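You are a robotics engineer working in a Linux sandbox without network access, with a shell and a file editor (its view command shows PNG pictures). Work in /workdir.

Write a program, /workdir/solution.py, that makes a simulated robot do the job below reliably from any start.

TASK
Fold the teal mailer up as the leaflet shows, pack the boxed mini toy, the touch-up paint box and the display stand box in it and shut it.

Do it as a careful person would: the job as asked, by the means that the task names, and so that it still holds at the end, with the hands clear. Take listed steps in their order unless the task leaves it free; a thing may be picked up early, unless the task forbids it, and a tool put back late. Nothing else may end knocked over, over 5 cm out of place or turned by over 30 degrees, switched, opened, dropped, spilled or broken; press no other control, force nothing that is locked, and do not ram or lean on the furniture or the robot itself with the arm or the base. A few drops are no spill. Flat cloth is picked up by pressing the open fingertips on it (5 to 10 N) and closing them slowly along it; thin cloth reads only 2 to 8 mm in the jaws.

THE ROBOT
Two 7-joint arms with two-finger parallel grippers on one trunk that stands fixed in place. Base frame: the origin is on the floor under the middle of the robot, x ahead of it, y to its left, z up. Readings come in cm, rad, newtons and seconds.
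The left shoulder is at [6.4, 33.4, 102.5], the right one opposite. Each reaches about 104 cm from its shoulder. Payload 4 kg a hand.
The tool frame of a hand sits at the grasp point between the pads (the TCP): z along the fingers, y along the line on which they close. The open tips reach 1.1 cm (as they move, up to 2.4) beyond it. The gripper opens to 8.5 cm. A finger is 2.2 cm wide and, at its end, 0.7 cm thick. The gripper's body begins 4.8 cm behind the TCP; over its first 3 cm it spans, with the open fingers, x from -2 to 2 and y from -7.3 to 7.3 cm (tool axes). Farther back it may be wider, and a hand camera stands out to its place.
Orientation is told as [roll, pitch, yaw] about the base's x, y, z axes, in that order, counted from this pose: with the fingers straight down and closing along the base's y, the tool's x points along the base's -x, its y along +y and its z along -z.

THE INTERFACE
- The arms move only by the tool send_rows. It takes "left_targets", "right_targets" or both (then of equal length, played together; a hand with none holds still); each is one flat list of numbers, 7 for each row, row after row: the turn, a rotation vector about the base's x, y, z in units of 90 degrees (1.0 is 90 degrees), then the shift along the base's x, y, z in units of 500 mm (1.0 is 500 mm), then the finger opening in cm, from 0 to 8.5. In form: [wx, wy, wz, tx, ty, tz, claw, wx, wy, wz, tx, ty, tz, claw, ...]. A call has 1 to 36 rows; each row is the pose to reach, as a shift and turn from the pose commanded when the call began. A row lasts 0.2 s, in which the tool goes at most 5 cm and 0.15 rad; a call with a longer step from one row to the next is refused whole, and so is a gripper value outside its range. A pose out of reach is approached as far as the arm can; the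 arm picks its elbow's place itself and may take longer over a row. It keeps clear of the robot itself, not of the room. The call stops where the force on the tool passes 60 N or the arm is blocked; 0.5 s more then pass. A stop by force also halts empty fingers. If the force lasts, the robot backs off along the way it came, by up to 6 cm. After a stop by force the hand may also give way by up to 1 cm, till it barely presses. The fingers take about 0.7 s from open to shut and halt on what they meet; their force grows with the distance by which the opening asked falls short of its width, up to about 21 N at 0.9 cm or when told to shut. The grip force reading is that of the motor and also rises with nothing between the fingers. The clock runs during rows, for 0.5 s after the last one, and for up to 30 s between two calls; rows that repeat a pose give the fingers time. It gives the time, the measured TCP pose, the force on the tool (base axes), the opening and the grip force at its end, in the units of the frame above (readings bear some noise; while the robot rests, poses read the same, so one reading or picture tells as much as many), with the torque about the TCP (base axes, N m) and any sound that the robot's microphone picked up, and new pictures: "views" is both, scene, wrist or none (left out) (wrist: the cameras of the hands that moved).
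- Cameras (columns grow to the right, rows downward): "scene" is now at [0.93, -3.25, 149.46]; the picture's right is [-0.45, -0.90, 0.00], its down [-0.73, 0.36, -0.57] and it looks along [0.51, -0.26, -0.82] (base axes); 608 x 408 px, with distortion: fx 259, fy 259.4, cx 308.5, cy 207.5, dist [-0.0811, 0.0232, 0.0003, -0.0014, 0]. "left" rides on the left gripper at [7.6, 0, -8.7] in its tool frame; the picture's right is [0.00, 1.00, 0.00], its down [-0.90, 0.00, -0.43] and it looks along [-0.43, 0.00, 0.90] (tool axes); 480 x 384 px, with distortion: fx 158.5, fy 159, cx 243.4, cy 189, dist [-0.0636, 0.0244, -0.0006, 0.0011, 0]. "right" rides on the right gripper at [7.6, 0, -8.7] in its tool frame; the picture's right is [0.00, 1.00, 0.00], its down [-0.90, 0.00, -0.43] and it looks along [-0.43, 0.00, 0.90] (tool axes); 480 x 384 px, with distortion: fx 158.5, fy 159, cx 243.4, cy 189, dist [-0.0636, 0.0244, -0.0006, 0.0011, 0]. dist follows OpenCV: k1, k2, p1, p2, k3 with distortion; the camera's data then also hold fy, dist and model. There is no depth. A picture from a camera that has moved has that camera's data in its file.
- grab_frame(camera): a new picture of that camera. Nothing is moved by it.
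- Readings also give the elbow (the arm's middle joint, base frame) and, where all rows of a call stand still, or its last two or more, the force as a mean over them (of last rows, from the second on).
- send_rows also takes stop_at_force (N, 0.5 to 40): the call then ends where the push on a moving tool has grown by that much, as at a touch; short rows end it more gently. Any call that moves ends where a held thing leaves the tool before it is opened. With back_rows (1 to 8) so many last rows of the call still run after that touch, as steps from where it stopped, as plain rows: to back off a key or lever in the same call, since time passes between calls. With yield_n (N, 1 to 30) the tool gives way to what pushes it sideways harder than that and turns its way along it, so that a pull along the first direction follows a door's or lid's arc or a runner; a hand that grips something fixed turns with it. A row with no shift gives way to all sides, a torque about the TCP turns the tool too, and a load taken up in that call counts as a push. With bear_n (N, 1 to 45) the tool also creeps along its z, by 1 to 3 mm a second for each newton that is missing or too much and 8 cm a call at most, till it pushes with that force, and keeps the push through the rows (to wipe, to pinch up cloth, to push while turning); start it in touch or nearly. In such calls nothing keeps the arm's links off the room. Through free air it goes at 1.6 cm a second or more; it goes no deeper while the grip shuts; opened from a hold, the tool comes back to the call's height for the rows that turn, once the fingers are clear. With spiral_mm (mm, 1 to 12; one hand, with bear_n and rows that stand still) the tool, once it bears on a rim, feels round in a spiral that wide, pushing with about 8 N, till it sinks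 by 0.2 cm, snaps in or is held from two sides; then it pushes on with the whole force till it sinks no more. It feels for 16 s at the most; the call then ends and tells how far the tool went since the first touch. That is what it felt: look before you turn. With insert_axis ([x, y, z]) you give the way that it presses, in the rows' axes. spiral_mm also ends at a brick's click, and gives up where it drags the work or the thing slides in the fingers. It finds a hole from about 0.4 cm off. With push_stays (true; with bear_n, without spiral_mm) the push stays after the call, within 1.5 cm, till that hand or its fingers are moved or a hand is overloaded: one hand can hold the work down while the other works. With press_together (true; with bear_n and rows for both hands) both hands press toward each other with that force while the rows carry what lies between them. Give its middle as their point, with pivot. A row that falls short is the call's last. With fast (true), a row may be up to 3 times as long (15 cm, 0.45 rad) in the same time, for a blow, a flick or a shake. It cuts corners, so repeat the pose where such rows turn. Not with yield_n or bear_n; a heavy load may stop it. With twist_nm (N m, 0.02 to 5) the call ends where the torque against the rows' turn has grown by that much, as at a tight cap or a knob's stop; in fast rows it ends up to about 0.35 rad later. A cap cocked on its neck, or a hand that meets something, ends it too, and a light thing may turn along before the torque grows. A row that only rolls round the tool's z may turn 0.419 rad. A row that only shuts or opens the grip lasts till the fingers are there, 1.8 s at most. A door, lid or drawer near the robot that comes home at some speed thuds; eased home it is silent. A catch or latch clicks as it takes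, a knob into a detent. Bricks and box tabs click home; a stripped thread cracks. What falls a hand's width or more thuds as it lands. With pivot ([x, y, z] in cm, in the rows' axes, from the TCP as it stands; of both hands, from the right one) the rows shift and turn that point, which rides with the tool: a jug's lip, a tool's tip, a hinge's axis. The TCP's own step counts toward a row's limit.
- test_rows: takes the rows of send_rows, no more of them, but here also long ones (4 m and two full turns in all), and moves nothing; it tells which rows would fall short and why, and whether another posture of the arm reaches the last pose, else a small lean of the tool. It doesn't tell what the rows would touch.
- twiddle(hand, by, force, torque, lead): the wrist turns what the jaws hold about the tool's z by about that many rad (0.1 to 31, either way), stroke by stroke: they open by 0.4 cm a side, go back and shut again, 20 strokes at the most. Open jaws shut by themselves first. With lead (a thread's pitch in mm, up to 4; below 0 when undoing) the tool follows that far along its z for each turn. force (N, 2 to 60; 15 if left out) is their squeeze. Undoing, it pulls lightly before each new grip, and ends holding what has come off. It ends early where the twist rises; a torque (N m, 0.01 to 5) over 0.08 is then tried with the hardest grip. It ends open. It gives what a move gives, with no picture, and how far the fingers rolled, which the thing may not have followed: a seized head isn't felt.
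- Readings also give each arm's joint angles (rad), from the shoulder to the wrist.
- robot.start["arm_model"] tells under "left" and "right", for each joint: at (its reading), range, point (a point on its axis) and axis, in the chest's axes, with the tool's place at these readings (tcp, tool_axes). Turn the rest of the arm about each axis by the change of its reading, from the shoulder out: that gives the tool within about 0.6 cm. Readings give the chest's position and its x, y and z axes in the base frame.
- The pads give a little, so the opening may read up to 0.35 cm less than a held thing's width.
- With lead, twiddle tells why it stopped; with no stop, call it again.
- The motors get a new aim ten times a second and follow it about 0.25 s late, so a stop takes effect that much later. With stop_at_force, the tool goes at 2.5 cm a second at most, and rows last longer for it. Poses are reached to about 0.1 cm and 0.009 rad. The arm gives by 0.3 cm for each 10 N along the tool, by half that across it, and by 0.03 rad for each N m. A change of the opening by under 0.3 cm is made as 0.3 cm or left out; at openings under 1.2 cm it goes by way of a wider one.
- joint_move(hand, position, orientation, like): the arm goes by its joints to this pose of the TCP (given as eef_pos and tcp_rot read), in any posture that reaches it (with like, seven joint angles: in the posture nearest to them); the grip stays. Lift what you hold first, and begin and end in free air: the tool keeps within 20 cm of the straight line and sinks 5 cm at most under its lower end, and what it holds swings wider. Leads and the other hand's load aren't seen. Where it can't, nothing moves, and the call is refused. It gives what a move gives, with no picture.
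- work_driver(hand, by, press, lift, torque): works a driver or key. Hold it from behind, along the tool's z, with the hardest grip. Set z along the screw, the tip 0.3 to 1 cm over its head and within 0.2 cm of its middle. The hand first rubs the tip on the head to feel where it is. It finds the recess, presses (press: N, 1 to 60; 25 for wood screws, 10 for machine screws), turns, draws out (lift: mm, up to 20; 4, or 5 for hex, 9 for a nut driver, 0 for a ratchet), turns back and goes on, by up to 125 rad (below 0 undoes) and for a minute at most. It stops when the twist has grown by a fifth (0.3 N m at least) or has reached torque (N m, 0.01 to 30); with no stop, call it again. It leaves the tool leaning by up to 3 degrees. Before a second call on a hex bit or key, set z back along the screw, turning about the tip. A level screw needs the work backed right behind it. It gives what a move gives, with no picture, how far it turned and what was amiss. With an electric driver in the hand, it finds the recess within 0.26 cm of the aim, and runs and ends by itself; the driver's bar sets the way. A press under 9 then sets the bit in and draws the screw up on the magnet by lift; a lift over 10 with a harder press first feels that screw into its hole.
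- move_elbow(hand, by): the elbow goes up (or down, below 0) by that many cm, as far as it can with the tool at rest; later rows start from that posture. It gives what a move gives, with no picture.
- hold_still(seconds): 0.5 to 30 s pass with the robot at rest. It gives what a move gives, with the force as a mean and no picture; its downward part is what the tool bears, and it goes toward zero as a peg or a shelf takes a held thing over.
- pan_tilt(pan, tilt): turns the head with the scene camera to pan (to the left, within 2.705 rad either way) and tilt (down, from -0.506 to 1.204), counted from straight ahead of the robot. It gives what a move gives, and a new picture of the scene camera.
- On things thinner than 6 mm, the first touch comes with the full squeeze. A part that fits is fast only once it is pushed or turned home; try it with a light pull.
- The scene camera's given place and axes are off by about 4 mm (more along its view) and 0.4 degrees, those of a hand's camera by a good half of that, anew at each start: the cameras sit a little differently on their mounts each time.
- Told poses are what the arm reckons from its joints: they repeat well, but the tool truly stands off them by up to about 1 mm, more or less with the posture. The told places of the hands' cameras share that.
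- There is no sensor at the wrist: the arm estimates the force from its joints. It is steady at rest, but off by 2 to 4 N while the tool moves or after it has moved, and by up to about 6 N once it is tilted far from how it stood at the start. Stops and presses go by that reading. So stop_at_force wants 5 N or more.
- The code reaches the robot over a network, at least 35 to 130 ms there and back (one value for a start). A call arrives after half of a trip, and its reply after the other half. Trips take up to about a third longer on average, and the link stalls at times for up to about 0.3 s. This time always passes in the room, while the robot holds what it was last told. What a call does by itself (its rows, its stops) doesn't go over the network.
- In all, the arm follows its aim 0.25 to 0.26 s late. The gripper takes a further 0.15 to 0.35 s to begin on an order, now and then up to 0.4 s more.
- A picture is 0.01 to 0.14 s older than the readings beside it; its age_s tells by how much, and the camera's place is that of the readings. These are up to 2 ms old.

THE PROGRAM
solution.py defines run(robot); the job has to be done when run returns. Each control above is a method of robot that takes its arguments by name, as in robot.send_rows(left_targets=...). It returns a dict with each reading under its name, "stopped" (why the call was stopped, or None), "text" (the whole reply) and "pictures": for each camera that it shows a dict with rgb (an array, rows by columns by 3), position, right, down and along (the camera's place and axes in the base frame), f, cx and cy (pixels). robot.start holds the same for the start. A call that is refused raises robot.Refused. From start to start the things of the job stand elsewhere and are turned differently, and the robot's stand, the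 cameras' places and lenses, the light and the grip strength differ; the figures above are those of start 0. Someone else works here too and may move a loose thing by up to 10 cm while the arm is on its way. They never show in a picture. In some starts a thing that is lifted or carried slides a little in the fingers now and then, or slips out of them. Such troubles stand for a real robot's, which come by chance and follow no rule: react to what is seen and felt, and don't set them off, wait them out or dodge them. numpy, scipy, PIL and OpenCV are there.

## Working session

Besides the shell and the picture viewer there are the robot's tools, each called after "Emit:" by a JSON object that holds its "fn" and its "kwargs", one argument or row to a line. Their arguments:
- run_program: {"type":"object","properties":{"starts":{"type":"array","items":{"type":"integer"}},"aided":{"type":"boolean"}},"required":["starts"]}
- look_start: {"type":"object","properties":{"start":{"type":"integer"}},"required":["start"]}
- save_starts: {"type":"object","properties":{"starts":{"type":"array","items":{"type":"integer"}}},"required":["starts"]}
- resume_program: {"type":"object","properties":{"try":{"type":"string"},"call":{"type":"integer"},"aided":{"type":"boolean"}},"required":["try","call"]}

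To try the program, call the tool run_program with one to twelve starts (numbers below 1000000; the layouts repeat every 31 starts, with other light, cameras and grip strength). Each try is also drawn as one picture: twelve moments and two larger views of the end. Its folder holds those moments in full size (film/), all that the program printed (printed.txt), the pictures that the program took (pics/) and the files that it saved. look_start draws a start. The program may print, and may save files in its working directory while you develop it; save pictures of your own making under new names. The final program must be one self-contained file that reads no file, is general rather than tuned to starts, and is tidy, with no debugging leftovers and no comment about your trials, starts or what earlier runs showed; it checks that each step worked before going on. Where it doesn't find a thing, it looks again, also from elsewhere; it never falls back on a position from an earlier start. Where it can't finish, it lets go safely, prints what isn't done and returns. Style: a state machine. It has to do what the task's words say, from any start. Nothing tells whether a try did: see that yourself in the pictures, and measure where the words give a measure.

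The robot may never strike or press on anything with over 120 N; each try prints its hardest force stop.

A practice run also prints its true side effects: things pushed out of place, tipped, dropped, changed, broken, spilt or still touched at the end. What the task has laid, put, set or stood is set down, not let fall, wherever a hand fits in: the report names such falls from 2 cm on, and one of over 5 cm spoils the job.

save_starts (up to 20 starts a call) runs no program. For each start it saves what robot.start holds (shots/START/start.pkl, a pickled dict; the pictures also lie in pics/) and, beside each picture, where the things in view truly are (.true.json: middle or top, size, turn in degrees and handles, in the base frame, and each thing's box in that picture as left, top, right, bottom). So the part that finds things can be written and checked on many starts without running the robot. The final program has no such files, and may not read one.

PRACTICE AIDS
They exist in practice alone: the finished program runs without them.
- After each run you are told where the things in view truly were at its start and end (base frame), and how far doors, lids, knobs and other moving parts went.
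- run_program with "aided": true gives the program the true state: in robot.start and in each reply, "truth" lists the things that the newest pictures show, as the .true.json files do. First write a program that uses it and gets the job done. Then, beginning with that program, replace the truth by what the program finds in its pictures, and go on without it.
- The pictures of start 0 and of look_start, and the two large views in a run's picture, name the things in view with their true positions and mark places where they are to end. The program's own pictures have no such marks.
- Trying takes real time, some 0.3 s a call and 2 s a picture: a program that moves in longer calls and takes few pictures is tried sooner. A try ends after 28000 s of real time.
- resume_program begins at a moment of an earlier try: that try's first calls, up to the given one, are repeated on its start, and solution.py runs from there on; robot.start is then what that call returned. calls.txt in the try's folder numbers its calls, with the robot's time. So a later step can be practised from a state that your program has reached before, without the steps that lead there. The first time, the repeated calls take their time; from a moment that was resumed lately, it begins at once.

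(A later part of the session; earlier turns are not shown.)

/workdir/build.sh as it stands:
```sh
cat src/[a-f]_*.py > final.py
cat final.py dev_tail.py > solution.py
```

```bash
cd /workdir && cat src/e_hands.py; sed -n 1,260p src/f_job.py
```

```text
# ---------------------------------------------------------------- driving the arms

class Hands:
    """Moves the two hands through poses in the base frame and keeps their readings."""

    def __init__(self, robot):
        self.robot, self.readings, self.clicks = robot, dict(robot.start), 0
        self.arms = {s: Arm(robot.start, HAND[s]) for s in SIDES}
        self.sent = {s: self.measured(s, min(8.5, self.read(s, 'gripper_width'))) for s in SIDES}

    def read(self, side, name):
        return self.readings[HAND[side] + '_' + name]

    def measured(self, side, width):
        R = tool_axes(self.read(side, 'tcp_rot'))
        return Pose(vec(self.read(side, 'eef_pos')) + R[:, 2] * tip_length(width), R, width)

    def take_in(self, reply):
        self.readings.update(reply)
        self.clicks += sum(line.count('click') for line in reply['text'].splitlines() if line.startswith('heard'))

    def wait(self, seconds):
        self.take_in(self.robot.hold_still(seconds=seconds))

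    def rows(self, paths, step):
        """The paths cut into rows, with the hands passing their n-th poses together."""
        rows = {s: [self.sent[s]] for s in paths}
        for goals in zip(*paths.values()):
            legs = [(rows[s][-1], goal, rotvec(goal.R @ rows[s][-1].R.T)) for s, goal in zip(paths, goals)]
            count = 1 + int(max(max(length(b.p - a.p) / step, length(spin) / min(0.12, 0.04 + step / 20),
                                    abs(b.w - a.w) / 2) for a, b, spin in legs))
            for s, (a, b, spin) in zip(paths, legs):
                rows[s] += [Pose(a.p + share * (b.p - a.p), Rotation.from_rotvec(share * spin).as_matrix() @ a.R,
                                 a.w + share * (b.w - a.w)) for share in np.arange(1, count + 1) / count]
        return {s: poses[1:] for s, poses in rows.items()}

    def row(self, side, pose):
        start = self.sent[side]
        shift = pose.p - pose.R[:, 2] * tip_length(pose.w) - start.p + start.R[:, 2] * tip_length(start.w)
        return np.r_[rotvec(pose.R @ start.R.T) / (np.pi / 2), shift / 50, np.clip(pose.w, 0, 8.5)]

    def move(self, paths, step=3.5, touch=None):
        """Plays {side: poses}. With 'touch' it ends at that force and tells so. A stop for what has left
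        the fingers is passed over, as the callers check their grips; any other stop is trouble."""
        rows = self.rows(paths, step)
        options, lead = {'stop_at_force': touch} if touch else {}, next(iter(rows))
        while rows[lead]:
            batch = {s: poses[:36] for s, poses in rows.items()}
            targets = {HAND[s] + '_targets': np.concatenate([self.row(s, pose) for pose in poses]).tolist()
                       for s, poses in batch.items()}
            self.take_in(self.robot.send_rows(**targets, **options))
            stopped = self.readings['stopped'] or ''
            row = re.search(r'row (\d+)', stopped)
            done = int(row.group(1)) if row else len(batch[lead])
            self.sent.update({s: poses[:done][-1] for s, poses in batch.items()})
            if stopped:
                self.resync(SIDES if 'limit' in stopped else rows)
            if 'left the' in stopped:
                return self.move({s: poses[done:] or poses[-1:] for s, poses in rows.items()}, step, touch)
            if stopped and touch and length(self.force(lead)) < 40:
                return True
            if stopped or any(self.lag(s) > 0.7 + length(self.force(s)) / 11 for s in rows):
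                self.resync(rows)
                raise Trouble(stopped or 'a hand fell short of its goal')
            rows = {s: poses[done:] for s, poses in rows.items()}
        return False

    def force(self, side):
        return vec(self.read(side, 'contact_force'))

    def lag(self, side):
        sent, now = self.sent[side], self.measured(side, self.sent[side].w)
        return length(sent.p - now.p) + 3 * length(rotvec(sent.R @ now.R.T))

    def resync(self, sides):
        for s in sides:
            self.sent[s] = self.measured(s, self.sent[s].w)

    def grip(self, side, width):
        """Sets the opening with the fingertips in place, and returns the opening reached."""
        self.move({side: [self.sent[side]._replace(w=width)] * 5})
        return self.read(side, 'gripper_width')

    def clasp(self, side, width):
        """Shuts the fingers on a light carton by small steps, till the motor just feels it, and tells whether
        that was at this width. The jaws take no step under 0.3 cm, so they back off before each finer one."""
        coarse = np.arange(0.25, self.sent[side].w - width - 0.3, 0.32)[::-1]
        for spare in (*coarse, *np.arange(-0.1, -0.5, -0.07)):
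            if spare < -0.15:
                self.grip(side, width + spare + 0.45)
            self.grip(side, width + spare)
            if self.read(side, 'gripper_force') > 1.5:
                return spare < 0
        return False

    def solids(self):
        """Boxes, by their corners, around both hands and arms."""
        boxes = []
        for s in SIDES:
            hand = self.measured(s, self.read(s, 'gripper_width'))
            boxes += [box_corners(low - 0.6, high + 0.6) @ hand.R.T + hand.p for low, high in zip(*hand_boxes(hand.w))]
            boxes += [box_corners(p - 5.5, p + 5.5) for p in self.arms[s].links(self.read(s, 'joint angles'))]
        return boxes

    def routes(self, side, goal, detours):
        """Ways up, across and down to a goal, the lowest and straightest first."""
        start = self.sent[side]
        (heading, lean), (end_heading, end_lean) = unaim(start.R), unaim(goal.R)
        spin = wrap(end_heading - heading)
        spin = min((spin, spin - np.copysign(360, spin)), key=lambda way: self.strain(side, goal, way) + abs(way) / 400)
        least = max(min(start.p[2], goal.p[2]), TABLE_Z + 3.5)
        heights = [least] + [TABLE_Z + z for z in (9, 14, 20, 27, 33) if TABLE_Z + z > least + 1]
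        for height, via, haste in product(heights, [[]] + [[point] for point in detours], (1, 0.4, 2.5)):
            corners = vec([(*start.p[:2], max(start.p[2], height))] + [(*point[:2], height) for point in via]
                          + [(*goal.p[:2], max(goal.p[2], height))])
            gone = np.r_[0, np.cumsum(length(np.diff(corners, axis=0)) + 0.01)]
            route = []
            for share in np.linspace(0, 1, 2 + int(max(gone[-1] / 4, abs(spin) / 18, length(end_lean - lean) / 12))):
                turned = share if haste == 1 else np.interp(share, (0, 1 / (1 + haste), 1), (0, haste / (1 + haste), 1))
                tilt = lean + turned * (end_lean - lean)
                point = vec([np.interp(share * gone[-1], gone, column) for column in corners.T])
                route.append(Pose(point, aim(heading + turned * spin, bearing(tilt), length(tilt)),
                                  goal.w if share > 0.5 else start.w))
            yield route + [goal]

    def strain(self, side, goal, spin):
        """How far the wrist's joints would pass their limits, if the camera swung by this much on the way."""
        start, arm, joints, worst = self.sent[side], self.arms[side], self.read(side, 'joint angles'), 0
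        (heading, lean), end_lean = unaim(start.R), unaim(goal.R)[1]
        for share in np.linspace(0, 1, 3 + int(abs(spin) / 40))[1:]:
            tilt = lean + share * (end_lean - lean)
            R = aim(heading + share * spin, bearing(tilt), length(tilt))
            joints = arm.inverse(Pose(start.p + share * (goal.p - start.p), R, goal.w), joints)[0]
            worst = max(0, abs(joints[6]) - 2.7, abs(joints[4]) - 2.7)
        return 3 * worst

    def other_arm_gap(self, side, pose):
        other, links = self.sent[-side], self.arms[-side].links(self.read(-side, 'joint angles'))
        return min(hand_gap(pose, hand_points(other).reshape(-1, 3)), hand_gap(pose, links) - 5.5)

    def plan(self, side, goal, scenery, table, detours=(), loaded=False):
        """The first route that keeps 2 cm from the scenery, the leaflet and the other arm, or else the one
        that comes nearest to that. A loaded hand keeps low and over the table, in case its load slips."""
        links = self.arms[-side].links(self.read(-side, 'joint angles'))
        scenery = np.vstack([scenery, hand_points(self.sent[-side]).reshape(-1, 3)])

        def gap(pose):
            gaps = [hand_gap(pose, scenery), hand_gap(pose, links) - 5.5, table.gap(hand_points(pose)).min()]
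            return min(gaps + ([load_gap(pose, scenery), table.inside(pose.p) - 2] if loaded else []))

        ends, best = [(pose, gap(pose)) for pose in (self.sent[side], goal)], (np.inf, None)
        for route in self.routes(side, goal, detours):
            shortfall = loaded * 0.15 * max(0, route[1].p[2] - max(end.p[2] for end, _ in ends))
            for pose in self.rows({side: route}, 3)[side]:
                wanted = min([2] + [clear + 0.25 * length(pose.p - end.p) - 0.3 for end, clear in ends])
                shortfall = max(shortfall, wanted - gap(pose), -1 - self.arms[side].margin(wrist_of(pose)))
                if shortfall > best[0] - 0.1:
                    break
            else:
                best = shortfall, route
                if not shortfall:
                    break
        return best[1]

    def twisted(self, side):
        """Whether an arm's shoulder or wrist has swung over to the side where its joints soon run out."""
        joints = vec(self.read(side, 'joint angles'))
        return joints[1] < 0 or np.abs(joints).max() > 2.75 or (joints[5] < -0.2 and abs(joints[4]) > 1.6)

    def unwind(self, side, pose):
        """Takes a hand to a pose in free air by its joints, in an easy posture."""
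        place = {'position': (pose.p - pose.R[:, 2] * tip_length(self.sent[side].w)).tolist(),
                 'orientation': Rotation.from_matrix(pose.R @ READING_AXES).as_euler('xyz').tolist()}
        with suppress(self.robot.Refused):
            self.take_in(self.robot.joint_move(hand=HAND[side], like=EASY_POSTURE.tolist(), **place))
            self.resync([side])


# ---------------------------------------------------------------- the job

CREASE_RANGE = {'back': (0, 100), 'front': (0, 100), 'lid': (-20, 95), 'flap': (0, 120)}
SHUT_SIDE = ('outer', 'top', 'inner')
CARRY_HEIGHT = 3.2
PACKING_SIDE = {'display stand box': 1, 'touch-up paint box': -1, 'boxed mini toy': 0}


class Job:
    """A state machine. Each state first checks what was last seen: where its aim is met it names the
    next state, and otherwise it acts, looks again and stays."""

    TRIES = {'clear the way': 9, 'overhang': 6, 'ears': 8, 'side walls': 6, 'pack': 14, 'wings': 6, 'shut': 7}

    def __init__(self, robot):
        self.robot, self.hands = robot, Hands(robot)
        self.states = {'survey': self.survey, 'clear the way': self.clear_the_way, 'overhang': self.overhang,
                       'back crease': self.back_crease, 'front wall': self.front_wall,
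                       'work place': self.work_place, 'back wall': self.back_wall, 'ears': self.ears,
                       'side walls': self.side_walls, 'pack': self.pack, 'lid place': self.lid_place,
                       'wings': self.wings, 'flap': self.flap, 'shut': self.shut}
        self.state, self.tries = 'survey', Counter()
        self.frame = self.table = self.planner = self.carried = None
        self.mounts = {}
        self.angles, self.loose = {'lid': 0}, []
        self.items, self.packed, self.locked = {}, [], []

    def run(self):
        while self.state != 'done':
            self.tries[self.state] += 1
            if self.tries[self.state] > self.TRIES.get(self.state, 4) + 1:
                names = list(self.states)
                print('Not done:', ', '.join(names[names.index(self.state):]))
                return
            try:
                self.state = self.states[self.state]() or self.state
            except (Trouble, self.robot.Refused) as trouble:
                print(f'{self.state}: {trouble}')
                self.recover()
        print('The mailer is folded, packed and shut.')

    def recover(self):
        for step in (self.put_down, self.let_go, self.look):
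            try:
                step()
            except (Trouble, self.robot.Refused) as trouble:
                print(f'recovering: {trouble}')

    # ---- looking

    def view(self, camera='scene'):
        picture = self.robot.grab_frame(camera=camera)['pictures'][camera]
        return View(picture, self.hands.solids(), camera, self.mounts.get(camera, np.zeros(6)))

    def views(self):
        return [self.view(camera) for camera in CAMERAS]

    def card(self, frame=None, angles=None):
        return np.vstack([cover(o) for o in mailer_outlines(frame or self.frame, self.angles if angles is None else angles)])

    def item_points(self, but=None):
        tops = [item.frame.to_base(cover(item_corners(item.size)[[1, 3, 7, 5]]) - (0, 0, drop))
                for name, item in self.items.items() if name != but for drop in (0, 1)]
        return np.vstack(tops + [np.zeros((0, 3))])

    def scenery(self, but=None):
        return np.vstack([self.card(), self.item_points(but)])

    def stand_by(self, sides=SIDES):
        for s in sorted(sides, key=lambda s: self.hands.sent[s].p[2]):
            goal = self.planner.look_pose(s, self.frame, self.card())
            if length(goal.p - self.hands.sent[s].p) > 2.5 or self.hands.sent[s].w:
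                self.travel(s, goal)

    def look(self):
        """Brings both hands aside, and finds the mailer and the angles of its loose creases."""
        for _ in range(3):
            if self.angles.get('rocked'):
                self.settle()
            self.stand_by()
            views = self.views()
            if not self.measure(views):
                shifts = product(*[(0, -4, 4, -8, 8, -12, 12)] * 2, (0, -15, 15, -30, 30))
                self.frame = search_mailer(views[0], [self.frame.moved(*shift) for shift in shifts], self.angles,
                                           self.table.leaflet)
                self.measure(views)
            elif not self.angles.get('rocked'):
                return views
        raise Trouble('the mailer does not look as it should')

    def settle(self):
        """Presses the base of a blank that has rocked back onto its lid down again."""
        pin = max((pin_base(s) for s in SIDES), key=lambda pin: min(
            3, self.planner.room(poses_of(pin), self.frame.origin, self.frame.yaw)[0]) - self.hands.sent[pin.side].p[2] / 50)
        self.approach(pin.side, raised(pin.pose, 5), False)
        self.go(pin.side, [pin.pose], 0.6)
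        self.angles['rocked'] = 0
        self.lift(pin.side, 6)

    def measure(self, views):
        """Fits the mailer's place and its loose creases to the views; tells whether they agree with it."""
        matches = mailer_matches(views, self.frame, self.angles, self.table.leaflet, 9, 2)
        frame, angles = self.frame, dict(self.angles)

        def score(change):
            return sum(m.score(mailer_outlines(frame, {**angles, **change})) for m in matches)
        for _ in range(2):
            if 10 < angles.get('back', 0) < 55:
                angles['rocked'] = max((0, 1), key=lambda rocked: score({'rocked': rocked}))
            for crease in self.loose:
                low, high = CREASE_RANGE.get(crease, (-10, 100))
                expected = self.angles.get(crease, 0)
                angles[crease] = max([expected] + list(range(low, high + 1, 10)),
                                     key=lambda a: score({crease: a}) - min(30, abs(a - expected)))
            frame, angles = fit_mailer(matches, frame, angles, self.loose)
        self.fit = matches[0].agreement(mailer_outlines(frame, angles))[0]
        if self.fit > 0.75:
            self.frame, self.angles = frame, angles
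        return self.fit > 0.75

    def check_unmoved(self):
        matches = mailer_matches([self.view()], self.frame, self.angles, self.table.leaflet, 6, 2)
        frame = fit_mailer(matches, self.frame, self.angles)[0]
        fits = [matches[0].agreement(mailer_outlines(f, self.angles))[0] for f in (self.frame, frame)]
        if fits[0] < 0.66 or (frame.apart(self.frame) > 1.5 and fits[1] > fits[0] + 0.03):
            raise Trouble('the mailer has moved')

    def on_the_table(self, point):
        return self.table.inside(point) > -25 and self.table.gap(point) > 0 and not (self.locked and self.in_the_box(point))

    def in_the_box(self, points):
        return box_distance(self.frame.from_base(points)[..., :2], (-8.6, -6), (8.6, 6)) < 0

    def is_packed(self, name, views):
        """An item that was set in counts unless it shows only outside; one that was lost, if it shows only inside."""
        if name in self.items:
            return False
        patches = [shrink(view.item_colour(name) & enclosed(view.teal()), 1) for view in views]
        inside = any(self.in_the_box(view.lift(patch, 2)).sum() > 12 for view, patch in zip(views, patches))
        outside = any(find_item(view, name, self.on_the_table) for view in views)
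        return (inside or not outside) if name in self.packed else (inside and not outside)

    def find_items(self, views, needed=ITEMS):
        """Finds the items on the table; for those that are needed it looks from other places too."""
        sure = set(self.packed) | {name for name, item in self.items.items() if item.close_up}
        for swing in (0, 35, -35):
            for s in SIDES if swing else ():
                pose, spin = self.planner.look_pose(s, self.frame, self.card()), rz(swing * s)
                pose = Pose(self.frame.origin + spin @ (pose.p - self.frame.origin) + (0, 0, 8), spin @ pose.R, 0)
                if self.planner.hand_room(s, pose) > 0:
                    self.travel(s, pose)
            for name, view in product(ITEMS, self.views() if swing else views):
                found = name not in sure and find_item(view, name, self.on_the_table)
                if found and (found.in_sight > 0.85 or name not in self.items):
                    self.items[name] = found
                    sure |= {name} if found.in_sight > 0.85 else set()
            if sure >= set(needed):
                return
        if any(name not in self.items for name in needed):
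            raise Trouble('not in sight: ' + ', '.join(name for name in needed if name not in self.items))

    # ---- moving, in the mailer's frame

    def go(self, side, poses, step=1.3, frame=None, touch=None):
        return self.hands.move({side: [(frame or self.frame).place(pose) for pose in poses]}, step, touch)

    def travel(self, side, goal, but=None):
        """Takes a hand through free air to a goal; the other hand makes way first, if it is idle."""
        if self.idle(side) and self.hands.twisted(side) and length(goal.p - self.hands.sent[side].p) > 12:
            self.make_way(side, [self.hands.sent[-side]])
        detours = self.frame.to_base([(25 * side, -4, 0), (18 * side, -16, 0), (25 * side, 14, 0)])
        task = side, goal, self.scenery(but), self.table, detours, self.loaded(side)
        route = self.hands.plan(*task)
        if self.idle(-side) and min(self.hands.other_arm_gap(side, pose) for pose in route) < 5:
            self.make_way(-side, route)
            route = self.hands.plan(*task)
        self.hands.move({side: route})

    def loaded(self, side):
        return bool(self.carried) and self.carried.side == side

    def idle(self, side):
        return self.hands.sent[side].p[2] > TABLE_Z + 12.5 and not self.loaded(side)

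    def make_way(self, side, poses):
        """Takes a hand back, away from these poses of the other one, and untwists its arm there."""
        points = np.vstack([hand_points(pose).reshape(-1, 3)[::7] for pose in poses] + [self.card()])
        goal = self.planner.aside(side, points)
        if length(goal.p - self.hands.sent[side].p) > 1:
            try:
                self.hands.move({side: self.hands.plan(side, goal, self.scenery(), self.table)})
            except Trouble:
                if not self.idle(side):
                    raise
                self.hands.unwind(side, goal)
        if self.hands.twisted(side):
            self.hands.unwind(side, goal)

    def approach(self, side, pose, check=True):
        """Goes to a pose by the mailer, and makes sure on the way that the mailer is still there."""
        if check:
            self.travel(side, self.frame.place(raised(pose, max(3, 10 - pose.p[2]))))
            self.check_unmoved()
        self.travel(side, self.frame.place(pose))

    def lift(self, side, height):
        pose = self.hands.sent[side]
        self.hands.move({side: [raised(pose, max(0, TABLE_Z + height - pose.p[2]))]})

    def let_go(self):
        """Opens the hands that are at work and draws them back along their fingers, then up."""
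        for s in sorted(SIDES, key=lambda s: self.hands.force(s)[2]):
            if not self.idle(s):
                self.hands.grip(s, min(8.5, max(self.hands.sent[s].w, self.hands.read(s, 'gripper_width') + 2.5)))
                pose = self.hands.sent[s]
                self.hands.move({s: [pose._replace(p=pose.p - 6 * pose.R[:, 2])]}, 1.5)
                self.lift(s, 13)

    def pin(self, pin):
        """Presses the card down. An arm that presses slips away from its shoulder, so it aims back toward it."""
        touch = raised(pin.pose, 0.8)
        self.approach(pin.side, touch)
        home = (self.frame.from_base(self.hands.arms[pin.side].shoulder) - touch.p) * (1, 1, 0)
        pressed = touch._replace(p=touch.p + 0.2 * pin.depth * home / length(home) - (0, 0, 0.55 + pin.depth))
        self.go(pin.side, [pressed], 0.6)
        if self.hands.force(pin.side)[2] < 8 * pin.depth - 3:
            raise Trouble('the finger bears on nothing')

    def stroke(self, stroke, expected, step=1.3):
        self.approach(stroke.side, stroke.out[0], False)
        self.go(stroke.side, stroke.out[1:], step)
        self.hands.wait(stroke.seconds)
        self.go(stroke.side, stroke.back, 2)
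        self.angles.update(expected)

    def around_front_wall(self, side, lean):
        """Open fingers on either side of the front wall, as it leans."""
        return on_front_wall(side, 4.5, -6.25 - 5 * cos(self.angles['front']), lean)

    def hold_front_wall(self, side, lean=36):
        around, grip = self.around_front_wall(side, lean), on_front_wall(side, lean=lean)
        self.approach(side, raised(around, 4.5))
        self.go(side, [around, grip._replace(p=(around.p + grip.p) / 2, w=1.5), grip], 2)
        if not 0.15 < self.hands.grip(side, 0) < 0.8:
            raise Trouble('the front wall is not in the fingers')

    def release_front_wall(self, side, lean=36):
        around = self.around_front_wall(side, lean)
        self.go(side, [around] * 4 + [raised(around, 6)], 2)

    def carry_mailer(self, place):
        """Slides the mailer to a place by its front wall."""
        way = way_between(self.frame, place)
        side, lean = max(product(SIDES, (0, 18, 36)), key=lambda how: min(
            [self.planner.hand_room(how[0], frame.place(on_front_wall(how[0], lean=how[1]))) for frame in way] + [6]) - how[1] / 50)
        grip = on_front_wall(side, lean=lean)
        self.make_way(-side, [frame.place(grip) for frame in way])
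        self.hold_front_wall(side, lean)
```

```bash
cd /workdir && sed -n 261,640p src/f_job.py
```

```text
        self.hands.move({side: [frame.place(raised(grip, 0.2)) for frame in way] + [place.place(grip)]}, 1.0)
        self.frame = place
        self.release_front_wall(side, lean)
        self.look()

    # ---- handling the items

    def close_look(self, name, side):
        """An item that lies under a hand, as that hand's camera or else the head sees it."""
        expected = self.items.pop(name).frame
        for camera in (HAND[side], 'scene'):
            view = self.view(camera)
            found = find_item(view, name, lambda point: length(point - expected.origin) < 16)
            if found and found.in_sight > 0.6:
                found = found if camera == 'scene' else fit_top(view, found)
                frame = Frame(found.frame.x, found.frame.y, expected.yaw + wrap(2 * (found.frame.yaw - expected.yaw)) / 2)
                self.items[name] = found._replace(frame=frame, close_up=True)
                return self.items[name]
        raise Trouble(f'the {name} is gone')

    def pick(self, name, grasp):
        """Takes an item up, after a last look at it from close by."""
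        item, side = self.items[name], grasp.side
        hover = grasp.pose._replace(p=grasp.pose.p - 4 * grasp.pose.R[:, 2] + (0, 0, 1.5))
        self.travel(side, item.frame.place(hover), but=name)
        seen = self.close_look(name, side)
        in_reach = self.planner.hand_room(side, seen.frame.place(grasp.pose)) > -0.3
        if seen.frame.apart(item.frame, 3) > 2.5 or seen.size != item.size or not in_reach:
            raise Trouble(f'the {name} is not where it seemed to be')
        self.items[name] = seen._replace(close_up=False)
        if self.go(side, [hover, grasp.pose], 1, seen.frame, touch=8):
            raise Trouble(f'the fingers met something by the {name}')
        if not self.hands.clasp(side, grasp.width):
            raise Trouble(f'the {name} is not in the fingers')
        self.carried = grasp
        del self.items[name]
        self.hands.move({side: [raised(self.hands.sent[side], CARRY_HEIGHT)]}, 1)

    def check_load(self):
        if self.hands.read(self.carried.side, 'gripper_force') < 0.4:
            raise Trouble('the item has slipped in the fingers')

    def carry(self, goal):
        self.check_load()
        self.travel(self.carried.side, goal._replace(w=self.hands.sent[self.carried.side].w))
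        self.check_load()

    def put_down(self, floor=0.0, spare=2.0):
        """Lowers what is carried, straight down, till it stands, and lets go of it."""
        if self.carried:
            (side, held, width), pose = self.carried, self.hands.sent[self.carried.side]
            self.carried = None
            self.hands.move({side: [raised(pose, TABLE_Z + floor + held.p[2] - 0.1 - pose.p[2])]}, 0.6, touch=7)
            self.hands.grip(side, min(8.5, width + spare))
            self.hands.move({side: [raised(self.hands.sent[side], 3)]}, 1)

    def park(self, name, keep_out, mailer):
        """Sets an item down where it is out of the way and can be packed from."""
        item, others = self.items[name], [item for other, item in self.items.items() if other != name]
        later = np.vstack([self.card(mailer, WALLS_UP), self.item_points(name)])
        grasp, place = self.planner.parking(item, others, keep_out, mailer, self.scenery(name), later)
        if not grasp:
            return False
        self.pick(name, grasp)
        self.carry(place.place(raised(grasp.pose, CARRY_HEIGHT)))
        self.put_down()
        self.items[name] = item._replace(frame=place, close_up=False)
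        return True

    # ---- the states

    def survey(self):
        """Finds the blank, the table and the items, and tunes the cameras on the blank."""
        self.mounts = {}
        for pan in (None, 0, -0.7, 0.7):
            if pan is not None:
                self.hands.take_in(self.robot.pan_tilt(pan=pan, tilt=0.9))
            first = self.views()
            self.frame = find_blank(first[0])
            if self.frame:
                break
        else:
            raise Trouble('the mailer is not in sight')
        self.mounts, self.frame = tune_cameras(first, self.frame)
        self.table, before = Table(first[0], self.frame), self.frame
        self.planner = Planner(self.hands.arms, self.table)
        views = self.look()
        self.mounts, self.frame = tune_cameras(views + first if self.frame.apart(before) < 1 else views, self.frame)
        self.table = self.planner.table = Table(views[0], self.frame)
        self.find_items(views)
        return 'clear the way'

    def outlines_of_items(self):
        return {name: item.frame.to_base(cover(item_corners(item.size)[[0, 2, 6, 4]], 3)) for name, item in self.items.items()}

    def walls_place(self, start, cost):
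        def room(origins, yaw):
            return np.minimum(self.planner.wall_room(origins, yaw), np.maximum(self.planner.lid_room(origins, yaw), 0) + 2.5)
        return self.planner.work_place(start, room, [(c, cost) for c in self.outlines_of_items().values()])

    def clear_the_way(self):
        """While the blank is still flat, moves the items that would be run over or be hard to reach later."""
        if len(self.items) < len(ITEMS):
            self.find_items(self.look())
        outlines = self.outlines_of_items()
        edge = self.planner.edge_place(self.frame, outlines.values())[0]
        place = self.walls_place(edge, 1.2)

        def keep_out(points):
            return np.min([footprint_gap(way_between(self.frame, edge), FLAT_PARTS, points),
                           footprint_gap(way_between(edge, place), LOW_PARTS, points) - 1,
                           footprint_gap([place], WORK_PARTS, points)], axis=0)
        for name in sorted(self.items, key=lambda n: length(self.items[n].frame.origin)):
            later = np.vstack([self.card(place, WALLS_UP), self.item_points(name)])
            if keep_out(outlines[name]).min() < -0.3 or self.planner.packing_grasp(self.items[name], place, later)[0] < 0.3:
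                if self.tries[self.state] < self.TRIES[self.state] and self.park(name, keep_out, place):
                    self.find_items(self.look())
                    return None
        return 'overhang'

    def overhang(self):
        """Drags the blank till its front sticks out over the table's edge."""
        place, side = self.planner.edge_place(self.frame, self.outlines_of_items().values(),
                                              4 if self.tries[self.state] == 1 else 1)
        if self.planner.short_of_edge(self.frame, side) < 0.3 and place.apart(self.frame) < 3:
            return 'back crease'
        shift = place.origin - self.frame.origin
        shift *= 1.3 + 0.8 / length(shift)
        pin = max((pin_for_drag(s) for s in SIDES), key=lambda p: self.planner.room(
            poses_of(p), [self.frame.origin, place.origin], self.frame.yaw).min())
        self.stand_by([-pin.side])
        self.pin(pin)
        pose = self.hands.sent[pin.side]
        self.hands.move({pin.side: [pose._replace(p=pose.p + shift)]}, 0.8)
        self.frame = place
        self.lift(pin.side, 4)
        self.look()
        return None

    def front_side(self):
        return max(SIDES, key=lambda s: min(self.planner.room_for(front_work, s, self.frame.origin, self.frame.yaw)[0], 3)
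                   - 4 * max(0, self.planner.short_of_edge(self.frame, s)))

    def back_crease(self):
        """Breaks the back crease, so that the lid stands off the table and a finger can get under it."""
        self.loose, s = ['back'], self.front_side()
        if self.planner.short_of_edge(self.frame, s) > 1:
            return 'overhang'
        if self.angles.get('back', 0) > 17:
            return 'front wall'
        self.pin(pin_back_wall(-s))
        self.stroke(swing_stroke(s), {})
        self.lift(-s, 8)
        self.angles.update({'back': 30, 'rocked': 1})
        self.look()
        return None

    def front_wall(self):
        self.loose, s = ['front', 'back'], self.front_side()
        angle, tries = self.angles.get('front', 0), self.tries[self.state]
        if angle > (72 if tries < 3 else 64):
            return 'work place'
        if angle < 35 and self.planner.short_of_edge(self.frame, s) > 1:
            return 'overhang'
        self.pin(pin_base(-s))
        self.stroke(front_stroke(s, angle, min(160, 145 + 5 * tries)), {'front': 78}, 1.0)
        self.lift(-s, 9)
        self.look()
        return None

    def bring_in_reach(self, enough=0.5):
        """Unless the blank has enough room, turns it so that each hand can work on its own side."""
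        now = self.planner.wall_room(self.frame.origin, self.frame.yaw)[0]
        place = self.walls_place(self.frame, 6) if now < enough else self.frame
        better = self.planner.wall_room(place.origin, place.yaw)[0] > now + 1
        if better:
            self.carry_mailer(place)
        return better

    def work_place(self):
        return None if self.tries[self.state] < 4 and self.bring_in_reach(2) else 'back wall'

    def back_wall(self):
        self.loose, tries = ['back', 'front'], self.tries[self.state]
        if self.angles['back'] > (89.3 if tries < 4 else 80):
            return 'ears'
        self.bring_in_reach()
        s = self.planner.best_side(back_work, self.frame)
        self.pin(pin_side(-s))
        self.stroke(back_stroke(s, self.angles['back'], 168 + 3 * tries), {'back': 90}, 1.8)
        self.lift(-s, 5)
        self.look()
        return None

    def ears(self):
        for s in SIDES:
            walls = [wall for wall in ('back', 'front') if self.angles.get((wall + ' ear', s), 0) < 62]
            if walls:
                self.bring_in_reach()
                self.loose = [(wall + ' ear', s) for wall in walls] + ['back', 'front']
                self.pin(pin_side(-s))
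                for wall in walls:
                    self.stroke(ear_stroke(s, wall, self.angles[wall]), {(wall + ' ear', s): 85})
                self.lift(-s, 5)
                self.look()
                return None
        return 'side walls'

    def side_walls(self):
        """Rolls each side's strip up and over the ears, till its tabs click into the base."""
        if len(self.locked) == 2:
            return 'pack'
        s = -self.locked[0] if self.locked else -1
        self.bring_in_reach()
        if not self.locked and self.angles['back'] < 89:
            self.square_back_wall()
        self.stand_by()
        self.hold_front_wall(-s)
        self.roll(s)
        if self.hands.grip(s, 0) > 0.6:
            self.angles.update({(part, s): 90 for part in SHUT_SIDE})
            if self.lock(s):
                self.locked.append(s)
                self.angles.update({'front': 90, 'back': 90, ('front ear', s): 90, ('back ear', s): 90})
        else:
            self.hands.grip(s, 3)
        self.loose = [('wing', 1), ('wing', -1)] if s in self.locked else [(part, s) for part in SHUT_SIDE] + ['back', 'front']
        self.lift(s, 10)
        self.release_front_wall(-s)
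        self.look()
        return None

    def square_back_wall(self):
        s = self.planner.best_side(back_work, self.frame)
        self.pin(pin_side(-s))
        self.stroke(nudge_stroke(s, self.angles['back']), {'back': 90})
        self.lift(-s, 5)

    def roll(self, s):
        """The hand on the front wall tips the blank, so that the other one gets under the strip and can roll it."""
        under, lifting, standing, rolling = side_wall_paths(s)
        angle, pivot = (9.5, 9.4) if self.locked else (7, 22.5)
        self.approach(s, under[0], False)
        self.go(-s, [tipped(-s, angle, pivot)], 0.5)
        self.go(s, under[1:])
        self.hands.move({-s: [self.frame.place(tipped(-s, a, pivot)) for a in (angle / 2, 0)],
                         s: [self.frame.place(pose) for pose in lifting]}, 1.0)
        self.go(s, standing, 1.5)
        self.go(s, rolling, 0.9)

    def lock(self, s):
        """Pinches the rolled wall and rocks it till its tabs have slid over their slots, then presses on
        its top; tells whether the tabs clicked."""
        clicks = self.hands.clicks
        for depth in (2.0, 2.4, 2.8):
            self.go(s, [on_side_wall(s, 0)])
            for rock in (8, 8, 10, 12, 14, 16):
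                if self.hands.read(s, 'gripper_width') > 1.15:
                    self.go(s, [on_side_wall(s, 0, share * rock) for share in (1, -1, -1, 0, 0)], 0.4)
            self.go(s, [on_side_wall(s, 0, rock) for rock in (16, 16, 0, 0)], 0.4)
            self.hands.grip(s, 3)
            self.go(s, [raised(on_side_wall(s, 3), 6.5), over_side_wall(s, 8)], 2)
            self.go(s, [over_side_wall(s, 6.9), over_side_wall(s, 6.9 - depth)], 0.5)
            self.hands.wait(4)
            self.go(s, [over_side_wall(s, 8)])
            if self.hands.clicks > clicks:
                return True
            self.go(s, [raised(on_side_wall(s, 5), 6.5), on_side_wall(s, 5)], 2)
        return False

    def pack(self):
        """Sets the two low boxes in and slides them to the sides, then sets the toy between them."""
        views = self.look()
        self.packed = [name for name in ITEMS if self.is_packed(name, views)]
        name = next((name for name in PACKING_SIDE if name not in self.packed), None)
        if not name:
            return 'lid place'
        self.find_items(views, [name])
        grasp = self.planner.packing_grasp(self.items[name], self.frame, self.scenery(name))[1]
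        if not grasp:
            if not self.park(name, lambda points: footprint_gap([self.frame], ((14, -8, 10),), points), self.frame):
                raise Trouble(f'there is no way to take the {name}')
            return None
        s, way, low = grasp.side, PACKING_SIDE[name], grasp.pose.p[2] + 2 * HALF_CARD
        self.pick(name, grasp)
        self.carry(self.frame.place(in_mailer(16 * s, low + 3, y=-1)))
        self.check_unmoved()
        width = self.hands.sent[s].w
        self.go(s, [in_mailer(x, low + z, width) for x, z in ((15 * s, 7.3), (2.1 * way, 7.3), (2.1 * way, 2.5))], 2)
        self.check_load()
        self.put_down(2 * HALF_CARD, 0.7 if way else 0.4)
        self.packed.append(name)
        if way:
            self.go(s, [in_mailer(-1.5 * way, low + 3, y=0.6)] * 4)
            if not self.go(s, [in_mailer(x * way, 1.0, y=0.6) for x in (-1.5, 1.9)], 0.5, touch=10):
                self.go(s, [in_mailer(1.2 * way, 1.0, y=0.6)])
        self.lift(s, 10)
        return None

    def lid_place(self):
        if self.planner.lid_room(self.frame.origin, self.frame.yaw)[0] > 1:
            return 'wings'
        place = self.planner.work_place(self.frame, self.planner.lid_room, [])
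        if place.apart(self.frame) < 2.5:
            return 'wings'
        self.carry_mailer(place)
        return None

    def wings(self):
        for s in SIDES:
            if self.angles.get(('wing', s), 0) < 72:
                self.hold_front_wall(-s)
                self.stroke(wing_stroke(s, self.angles.get(('wing', s), 0)), {('wing', s): 83})
                self.release_front_wall(-s)
                self.look()
                return None
        return 'flap'

    def flap(self):
        self.loose, s = ['flap'], self.planner.best_side(flap_work, self.frame)
        lid, flap = self.angles.get('lid', 0), self.angles.get('flap', 0)
        if flap > 40:
            return 'shut'
        self.hold_front_wall(-s)
        self.approach(s, flap_grip(s, lid, flap, 5, 8), False)
        self.go(s, [flap_grip(s, lid, flap, 5), flap_grip(s, lid, flap)], 2)
        if self.hands.grip(s, 0) < 0.15:
            raise Trouble('the flap is not in the fingers')
        self.go(s, flap_path(s, flap))
        self.hands.wait(4)
        self.go(s, [flap_grip(s, -3, 75), flap_grip(s, 0, 57)])
        self.hands.grip(s, 4)
        self.go(s, [flap_grip(s, 0, 57, 4, 9)], 2)
        self.angles.update({'lid': 0, 'flap': 54})
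        self.stand_by([s])
        self.release_front_wall(-s)
        self.look()
        return None

    def shut(self):
        """Tucks the flap in and presses the lid home. A lid whose flap missed is stood up for a new go."""
        self.loose, lid, flap = ['lid', 'flap'], self.angles['lid'], self.angles['flap']
        if lid > 84 and flap > 78:
            return 'done'
        missed = lid > 20 and not (lid > 70 and flap > 85)
        s = self.planner.best_side(reopening_work if missed else tuck_work, self.frame)
        self.approach(-s, on_side_top(-s, 8))
        self.go(-s, [on_side_top(-s, 5.7)], 0.5)
        if missed:
            self.stroke(lid_stroke(s, lid, flap), {'lid': 5})
        else:
            self.tuck(s, lid)
        self.lift(s, 14)
        self.lift(-s, 12)
        self.look()
        if missed and self.angles['lid'] <= 20:
            self.loose, self.angles['flap'] = [], min(self.angles['flap'], 40)
            return 'lid place'
        return None

    def tuck(self, s, lid):
        lowering, entering, pressing = tuck_paths(s, lid)
        if lid > 70:
            self.approach(s, raised(pressing[0], 3), False)
        else:
            self.approach(s, lowering[0], False)
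            self.go(s, lowering[1:], 1.0)
            self.go(s, entering, 0.4)
        self.go(s, pressing, 0.5)
        self.hands.wait(5)
        self.angles.update({'lid': 90, 'flap': 90, ('wing', 1): 89, ('wing', -1): 89})

WALLS_UP = {'front': 90, 'back': 89, **{(part, s): 90 for s in SIDES for part in ('front ear', 'back ear') + SHUT_SIDE}}


def run(robot):
    Job(robot).run()
```

```bash
cd /workdir && cat lg.py; cat dev_tail.py; cat t3.py; cat mall.sh
```

```text
# python3 lg.py RUN [from to]  : state summary, or calls in range
import sys,glob,re
for r in sys.argv[1].split(','):
    d=(glob.glob(f'runs/{r}')+glob.glob(f'runs/{r}_*'))[0];L=open(d+'/log.txt').read().splitlines();print('#',d)
    if len(sys.argv)==2:
        for l in L:
            if not l.startswith('  ') or ('stopped' in l and not re.search(r'>lift .*held thing',l)) or 'REFUSED' in l or l.startswith('  File'): print(re.sub(r' err\[-?0.[0-2] -?0.[0-2]\] -?0.\d| fit0.9\d| [fb]e[RL]=0/-\d+| t[RL]=90/8\d|; the commanded.*| t\d+(?= M)','',l)[:170])
    else:
        a,b=int(sys.argv[2]),int(sys.argv[3]);n=0
        for l in L:
            m=re.match(r'  (\d+) ',l)
            if m: n=int(m[1])
            if a<=n<=b and ('stand_by' not in l or 'stopped' in l or len(sys.argv)>4): print(re.sub(r'^(  \d+ )\w+>?',r'\1',l).replace('approach>travel','go')[:190])


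# ================================================================ DEVELOPMENT ONLY
import base64, pickle, time, traceback
RESUME = None
STOP_AT = None
#HOOK
LOG = open('log.txt', 'w')
def log(*a):
    print(*a, file=LOG, flush=True)
def f1(v, n=1):
    return '[' + ' '.join(f'{x:.{n}f}' for x in np.ravel(v)) + ']'
TRUE = {'front': 'front wall', 'back': 'back wall', 'lid': 'lid', 'flap': 'lid flap'}
for _s in SIDES:
    for _a, _b in (('front ear', 'front ear'), ('back ear', 'back ear'), ('outer', 'outer wall'), ('top', 'wall top'), ('inner', 'inner wall'), ('wing', 'lid wing')):
        TRUE[_a, _s] = HAND[_s] + ' ' + _b
def short(k):
    return k if isinstance(k, str) else ''.join(w[0] for w in k[0].split()) + 'RL'[k[1] < 0]
JOINTS = []
class Spy:
    def __init__(s, robot, n):
        s._r, s.start, s.Refused, s.n, s.truth, s.job, s.t = robot, robot.start, robot.Refused, n, {}, None, 0
        s.see(robot.start)
    def see(s, r):
        s.t = r.get('time_s', s.t)
        for t in r.get('truth') or []:
            s.truth[t['name']] = dict(t, n=s.n)
    def __getattr__(s, name):
        f = getattr(s._r, name)
        def call(**k):
            who = '>'.join(x.name for x in traceback.extract_stack()[:-1] if x.name not in ('run', '<module>', 'wrapped', 'go', 'move') and x.filename == traceback.extract_stack()[-1].filename)
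            try:
                r = f(**k)
            except s.Refused as e:
                log('   REFUSED', who, e); raise
            s.n += 1; s.see(r)
            if name != 'grab_frame':
                o = f'  {s.n} {who}'
                for h in HAND.values():
                    if h + '_targets' in k or name != 'send_rows':
                        R = tool_axes(r[h + '_tcp_rot']); w = r[h + '_gripper_width']; p = vec(r[h + '_eef_pos']) + R[:, 2] * tip_length(w)
                        fr = s.job.frame if s.job and s.job.frame else Frame(0, 0, 0)
                        o += f" {h[0]}{len(k.get(h + '_targets', [])) // 7} p{f1(fr.from_base(p))} F{f1(vec(r[h + '_contact_force']) @ fr.R, 0)} w{w:.2f}"
                        q = vec(r[h + '_joint angles'])
                        JOINTS.append((s.n, h, q))
                        if (np.abs(q) > (2.9, 2.1, 2.9, 2.45, 2.9, 1.95, 2.9)).any(): o += ' Q' + f1(q)
                log(o, *([r['stopped']] if r['stopped'] else []), *[l for l in r['text'].splitlines() if l.startswith('heard')])
            return r
        return call
def report(job, spy):
    if not job.frame: return ''
    o = f'M({job.frame.x:.1f} {job.frame.y:.1f} {job.frame.yaw:.0f})'
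    m = spy.truth.get('teal mailer')
    if m and m['n'] > spy.n - 6:
        o += f" err{f1((vec(job.frame.x, job.frame.y, 0) - (*m['centre'][:2], 0)) @ job.frame.R[:, :2])} {wrap(job.frame.yaw - m['yaw']):.1f}" + (f" tilt{m['tilt']}" if m['tilt'] else '')
    o += ' fit%.2f' % getattr(job, 'fit', 0)
    for k, name in TRUE.items():
        t = spy.truth.get('teal mailer ' + name) or (spy.truth.get('teal mailer tuck flap') if k == 'flap' else None)
        est = job.angles.get(k, 0); tr = t['now'] if t and t['n'] > spy.n - 6 else None
        if k in job.loose or (tr is not None and abs(tr - est) > 9):
            o += f' {short(k)}={est:.0f}' + (f'/{tr:.0f}' if tr is not None else '')
    for k, it in job.items.items():
        t = spy.truth.get(k)
        if t and t['n'] > spy.n - 6 and job.state in ('survey', 'clear the way', 'pack'):
            o += f" {k.split()[-2]}{f1(it.frame.origin[:2] - t['centre'][:2])}{wrap(2 * (it.frame.yaw - t['yaw'])) / 2:.0f}"
    for k in job.packed:
        t = spy.truth.get(k)
        if t and m and job.state in ('pack', 'lid place'):
            o += f" {k.split()[-2]}@{f1(Frame(*m['centre'][:2], m['yaw']).from_base(t['centre']))}{wrap(2 * (t['yaw'] - m['yaw'])) / 2:.0f}"
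    return o
def freeze(x):
    if isinstance(x, Frame): return ('#F', x.x, x.y, x.yaw)
    if isinstance(x, Table): return ('#T', freeze(x.__dict__))
    if isinstance(x, Pose): return ('#P', [freeze(v) for v in x])
    if isinstance(x, Found): return ('#I', [freeze(v) for v in x])
    if isinstance(x, Counter): return ('#C', dict(x))
    if isinstance(x, dict): return {k: freeze(v) for k, v in x.items()}
    if isinstance(x, list): return [freeze(v) for v in x]
    if isinstance(x, tuple): return tuple(freeze(v) for v in x)
    return x
def thaw(x):
    if isinstance(x, tuple) and x and isinstance(x[0], str) and x[0].startswith('#'):
        if x[0] == '#F': return Frame(*x[1:])
        if x[0] == '#C': return Counter(x[1])
        if x[0] == '#T':
            t = Table.__new__(Table); t.__dict__ = thaw(x[1]); return t
        return {'#P': Pose, '#I': Found}[x[0]](*thaw(x[1]))
    if isinstance(x, dict): return {k: thaw(v) for k, v in x.items()}
    if isinstance(x, list): return [thaw(v) for v in x]
    if isinstance(x, tuple): return tuple(thaw(v) for v in x)
    return x
def tr(job, spy, tag='', keys=(), s=None):
    n = spy.n; get = lambda k: spy.truth.get('teal mailer ' + TRUE[k]) or spy.truth.get('teal mailer tuck flap' * (k == 'flap')) or {'n': -1}
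    for c in CAMERAS:
        spy.grab_frame(camera=c)
        if all(get(k)['n'] > n for k in keys): break
    g = lambda k: get(k)['now'] if get(k)['n'] > n else np.nan
    m = spy.truth['teal mailer']; fr = Frame(*m['centre'][:2], m['yaw'])
    o = f'{tag:8s} {spy.n} d{f1(job.frame.from_base(fr.origin)[:2])}{wrap(fr.yaw - job.frame.yaw):.1f} ' + ' '.join(f'{short(k)}={g(k):.1f}' for k in keys)
    if m['tilt']: o += f" tilt{m['tilt']}"
    if s:
        a = np.cumsum([g((k, s)) for k in SHUT_SIDE]); tip = vec(9.3, .125) + sum(l * vec(cos(x), sin(x)) for l, x in zip((6.35, .65, 6.22), a))
        h = job.hands; o += f" tip{f1(tip, 2)} F{f1(h.force(s) @ job.frame.R, 0)} w{h.read(s, 'gripper_width'):.2f} clicks{h.clicks}"
    print(o); log(o)
class Halt(BaseException): pass
def run(robot):
    memory = pickle.loads(base64.b64decode(RESUME)) if RESUME else None
    spy = Spy(robot, memory['n'] if memory else 0)
    if memory: spy.start = memory['start']
    job = spy.job = Job(spy); first = {k: v for k, v in spy.start.items() if k not in ('pictures', 'truth')}; saved = {}; t0 = time.time()
    if memory:
        job.__dict__.update(thaw(memory['job'])); job.tries[job.state] -= 1
        job.hands.sent, job.hands.readings, job.hands.clicks = thaw(memory['sent']), memory['readings'], memory['clicks']
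        job.planner = Planner(job.hands.arms, job.table)
    if 'experiment' in globals():
        spy.n = AT_CALL; job.hands.readings = dict(robot.start)
        job.hands.sent = {s: job.hands.measured(s, (lambda w: 0 if w < 1.1 else min(w, 8.5))(job.hands.read(s, 'gripper_width'))) for s in SIDES}
        try: experiment(job, spy)
        except Exception: print(traceback.format_exc()[-700:])
        if not globals().get('GO_ON'): return
    trail = []
    def wrapper(name, f):
        def wrapped():
            saved[spy.n] = saved.get(spy.n) or dict(n=spy.n, start=first, sent=freeze(job.hands.sent), clicks=job.hands.clicks,
                readings={k: v for k, v in job.hands.readings.items() if k not in ('pictures', 'truth')},
                job=freeze({k: v for k, v in job.__dict__.items() if k not in ('robot', 'hands', 'states', 'planner')}))
            pickle.dump(saved, open('ckpt.pkl', 'wb'))
            if name == STOP_AT: raise Halt
            n = spy.n
            try:
                return f()
            except Exception as e:
                log('!!', name, spy.n, repr(e)); raise
            finally:
                if spy.n > n:
                    log(f'== {name} {n}-{spy.n} t{spy.t:.0f}', report(job, spy)); trail.append(f'{name[:6]}{n}')
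        return wrapped
    job.states = {k: wrapper(k, f) for k, f in job.states.items()}
    try:
        job.run()
    except Halt:
        pass
    except Exception:
        print(traceback.format_exc()[-700:]); log(traceback.format_exc())
    pickle.dump(JOINTS, open('joints.pkl', 'wb'))
    log('real %.0f s' % (time.time() - t0))
import glob,numpy as np
np.set_printoptions(suppress=True,linewidth=200,precision=1)
for f in sorted(glob.glob('src/[a-f]_*.py')): exec(compile(open(f).read(),f,'exec'))
def path(P,n=4):
    o=[]
    for a,b in zip(P,P[1:]):
        sp=rotvec(b.R@a.R.T)
        o+=[Pose(a.p+t*(b.p-a.p),Rotation.from_rotvec(t*sp).as_matrix()@a.R,a.w) for t in np.arange(n)/n]
    return o+[P[-1]]
def ear2(s,wall_angle,T,L):
    hinge = 6.2 + 1.8 * cos(wall_angle)
    def at(angle, radius=4.2):
        x, y = (9 + radius * cos(angle)) * s, hinge - radius * sin(angle)
        toward, lean, z = (np.interp(angle, (0, 45, 95), steps) for steps in (T, L, (3.2, 3.6, 3.9)))
        return Pose(vec(x, y, z), aim(toward + 180, toward, lean, s), 0)
    return [at(-38, 9), at(-60, 6.6), at(-30, 4.6), at(0, 4.4),at(20, 4.4)] + [at(a) for a in (45, 70, 95, 115, 133)]
if __name__=='__main__':
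  for T,L in (((-10,-35,-68),(55,50,43)),((-10,-35,-68),(55,55,50)),((-10,-45,-68),(55,56,50)),((-10,-45,-68),(58,58,52))):
    print(T,L)
    for b in (85,91,97):
        F=fold({'back':b,'front':72});out=[]
        for names in (['lid',('wing',1),'back'],['front',('front ear',1)]):
            pts=np.vstack([cover(F[k],.4) for k in names]);P=path(ear2(1,b,T,L));g=vec([hand_gap(p,pts) for p in P]);out.append(g[::4]*0+[g[max(0,i-2):i+3].min() for i in range(0,len(g),4)])
        print('  ',b,*out,'low %.1f'%min(hand_points(p)[...,2].min() for p in P))
export OMP_NUM_THREADS=1 OPENBLAS_NUM_THREADS=1
echo $@ | tr ' ' '\n' | xargs -P2 -I{} sh -c 'python3 mock2.py {} > tmp/m_{} 2>&1'
for n in $@; do grep -v "^The mailer" tmp/m_$n | uniq | cut -c1-190; done
```

```bash
cd /workdir && cat mockjob.py | head -150; cat t2.py; cat res.py
```

```text
class MJob(Job):
    def view(s,camera='scene'): return None
    def survey(s):
        m=s.robot.T['teal mailer'];s.frame=Frame(*m['centre'][:2],m['yaw']);pic=s.robot.start['pictures']['scene']
        V=[View(s.robot.start['pictures'][c],s.hands.solids(),c) for c in CAMERAS];tune_cameras(V,s.frame)
        s.table=Table(V[0],s.frame);s.planner=Planner(s.hands.arms,s.table)
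        s.true={k:Found(Frame(*s.robot.T[k]['centre'][:2],s.robot.T[k]['yaw']),ITEMS[k],1,1) for k in ITEMS};s.first=dict(s.true),s.frame;s.places=[]
        s.look();s.find_items(None);return 'clear the way'
    def look(s):
        if s.angles.get('rocked'): s.settle()
        s.stand_by()
    def check_unmoved(s): pass
    def is_packed(s,name,v): return name in s.packed
    def find_items(s,v,needed=0): s.items={k:f for k,f in s.true.items() if k not in s.packed}
    def pick(s,name,grasp):
        global find_item,fit_top
        fit_top=lambda v,f:f
        find_item=lambda *a,**k:s.true[name]
        s.picking=name;Job.pick(s,name,grasp);s.picking=None
    def park(s,name,*a):
        ok=Job.park(s,name,*a);s.note.append(('park ' if ok else 'NOPARK ')+name.split()[-2]+('*' if s.state=='pack' else ''))
        if ok: s.true[name]=s.items[name]
        elif s.state=='pack': s.tries['pack']=99
        return ok
    def roll(s,side):
        Job.roll(s,side)
    def lock(s,side):
        Job.lock(s,side);return True
    def front_wall(s):
        s.edge=s.frame;s.er=max(s.planner.room_for(front_work,x,s.frame.origin,s.frame.yaw)[0] for x in SIDES);r=Job.front_wall(s)
        if r: s.note.append('edge(%.0f %.0f %.0f)r%.1f'%(s.frame.x,s.frame.y,s.frame.yaw,s.er))
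        return r
    def carry_mailer(s,p):
        for k,c in s.outlines_of_items().items():
            if s.planner.in_the_way(s.frame,p,c) and s.state=='work place': s.note.append('HIT '+k.split()[-2])
        s.places.append(p);s.note.append('carry(%.0f %.0f %.0f)r%.1f/%.1f'%(p.x,p.y,p.yaw,s.planner.wall_room(p.origin,p.yaw)[0],s.planner.lid_room(p.origin,p.yaw)[0]));Job.carry_mailer(s,p)
exec(open('mock2.py').read().split("if __name__")[0])
def setup(n):
    r=Robot(n);j=r.job=MJob(r);j.hands=MHands(r);j.note=[];j.look=lambda:0;j.survey();return j,j.planner
def parts(P,poses,fr):
    W=vec([fr.to_base(wrist_of(p)) for _,p in poses]);C=vec([fr.to_base(p.p+p.R@(5,0,-12)) for _,p in poses]);S=vec([s for s,_ in poses])
    o=dict(leaf=min(P.table.gap(W).min(),P.table.gap(C).min())-6,trunk=box_distance(W[:,:2],*TRUNK).min(),all=P.room(poses,fr.origin,fr.yaw)[0])
    for s in set(S): d=length(W[S==s]-P.arms[s].shoulder);o['near%d'%s]=d.min()-REACH[0];o['far%d'%s]=REACH[1]-d.max()
    return ' '.join(f'{k}={v:.1f}' for k,v in o.items() if v<4 or k=='all')
if __name__=='__main__':
    j,P=setup(11)
    for dy in (0,10,20):
      for side in SIDES:
        R=[]
        for slide in range(-30,31,2):
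            st=Frame(j.frame.x,j.frame.y,j.frame.yaw+dy);sh=P.table.frame.R@(slide,-P.short_of_edge(st,side)-.6,0);fr=Frame(st.x+sh[0],st.y+sh[1],st.yaw)
            R.append((P.room_for(front_work,side,fr.origin,fr.yaw)[0],slide,fr))
        r,sl,fr=max(R,key=lambda x:x[0]);print(dy,side,sl,fr.origin[:2],parts(P,front_work(side),fr),'| slide0',parts(P,front_work(side),R[15][2]))
    j,P=setup(19);t=P.table;O=t.frame.to_base(list(product(np.arange(6,60,1.5),np.arange(5,36,1.5),[0])))
    for tag,rest in (('base',[]),('14',[(14.8,0),(-14.8,0)]),('16',[(16.8,0),(-16.8,0)]),('left',[(-19.8,0)]),('both',[(19.8,0),(-19.8,0)])):
        R=[]
        for yaw in range(-130,40,5):
            r=np.min([P.room_for(wall_work,0,O,yaw),P.either(back_work,O,yaw),2*P.support(list(product((-9.3,9.3),(-6.2,6.2)))+rest,O,yaw)-3],axis=0);R.append((r.max(),Frame(*O[r.argmax(),:2],yaw)))
        r,fr=max(R,key=lambda x:x[0]);print(tag,'%.1f'%r,fr.origin[:2],fr.yaw,parts(P,wall_work(),fr),'back',[round(P.room_for(back_work,s,fr.origin,fr.yaw)[0],1) for s in SIDES])
    R=[(P.lid_room(O,yaw).max(),O[P.lid_room(O,yaw).argmax()],yaw) for yaw in range(-130,40,5)];print('lid',max(R,key=lambda x:x[0]))
# python3 res.py RUN CALL [STOP_STATE|x:FILE] : builds solution.py for resume;  python3 res.py - [STOP] plain dev build
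import sys,glob,pickle,base64,os
os.system('sh build.sh');s=open('solution.py').read();h=''
if sys.argv[1]!='-':
    d=(glob.glob(f'runs/{sys.argv[1]}')+glob.glob(f'runs/{sys.argv[1]}_*'))[0];c=pickle.load(open(glob.glob(d+'/**/ckpt.pkl',recursive=True)[0],'rb'));n=int(sys.argv[2]);m=c[max(k for k in c if k<=n)]
    h=f"RESUME={base64.b64encode(pickle.dumps(m))!r}\nAT_CALL={n}\n";print(d,m['n'],m['job']['state']);rest=sys.argv[3:]
else: rest=sys.argv[2:]
for a in rest:
    h+=open(a[2:]).read()+'\n' if a.startswith('x:') else f'STOP_AT={a!r}\n'
open('solution.py','w').write(s.replace('#HOOK',h))
```

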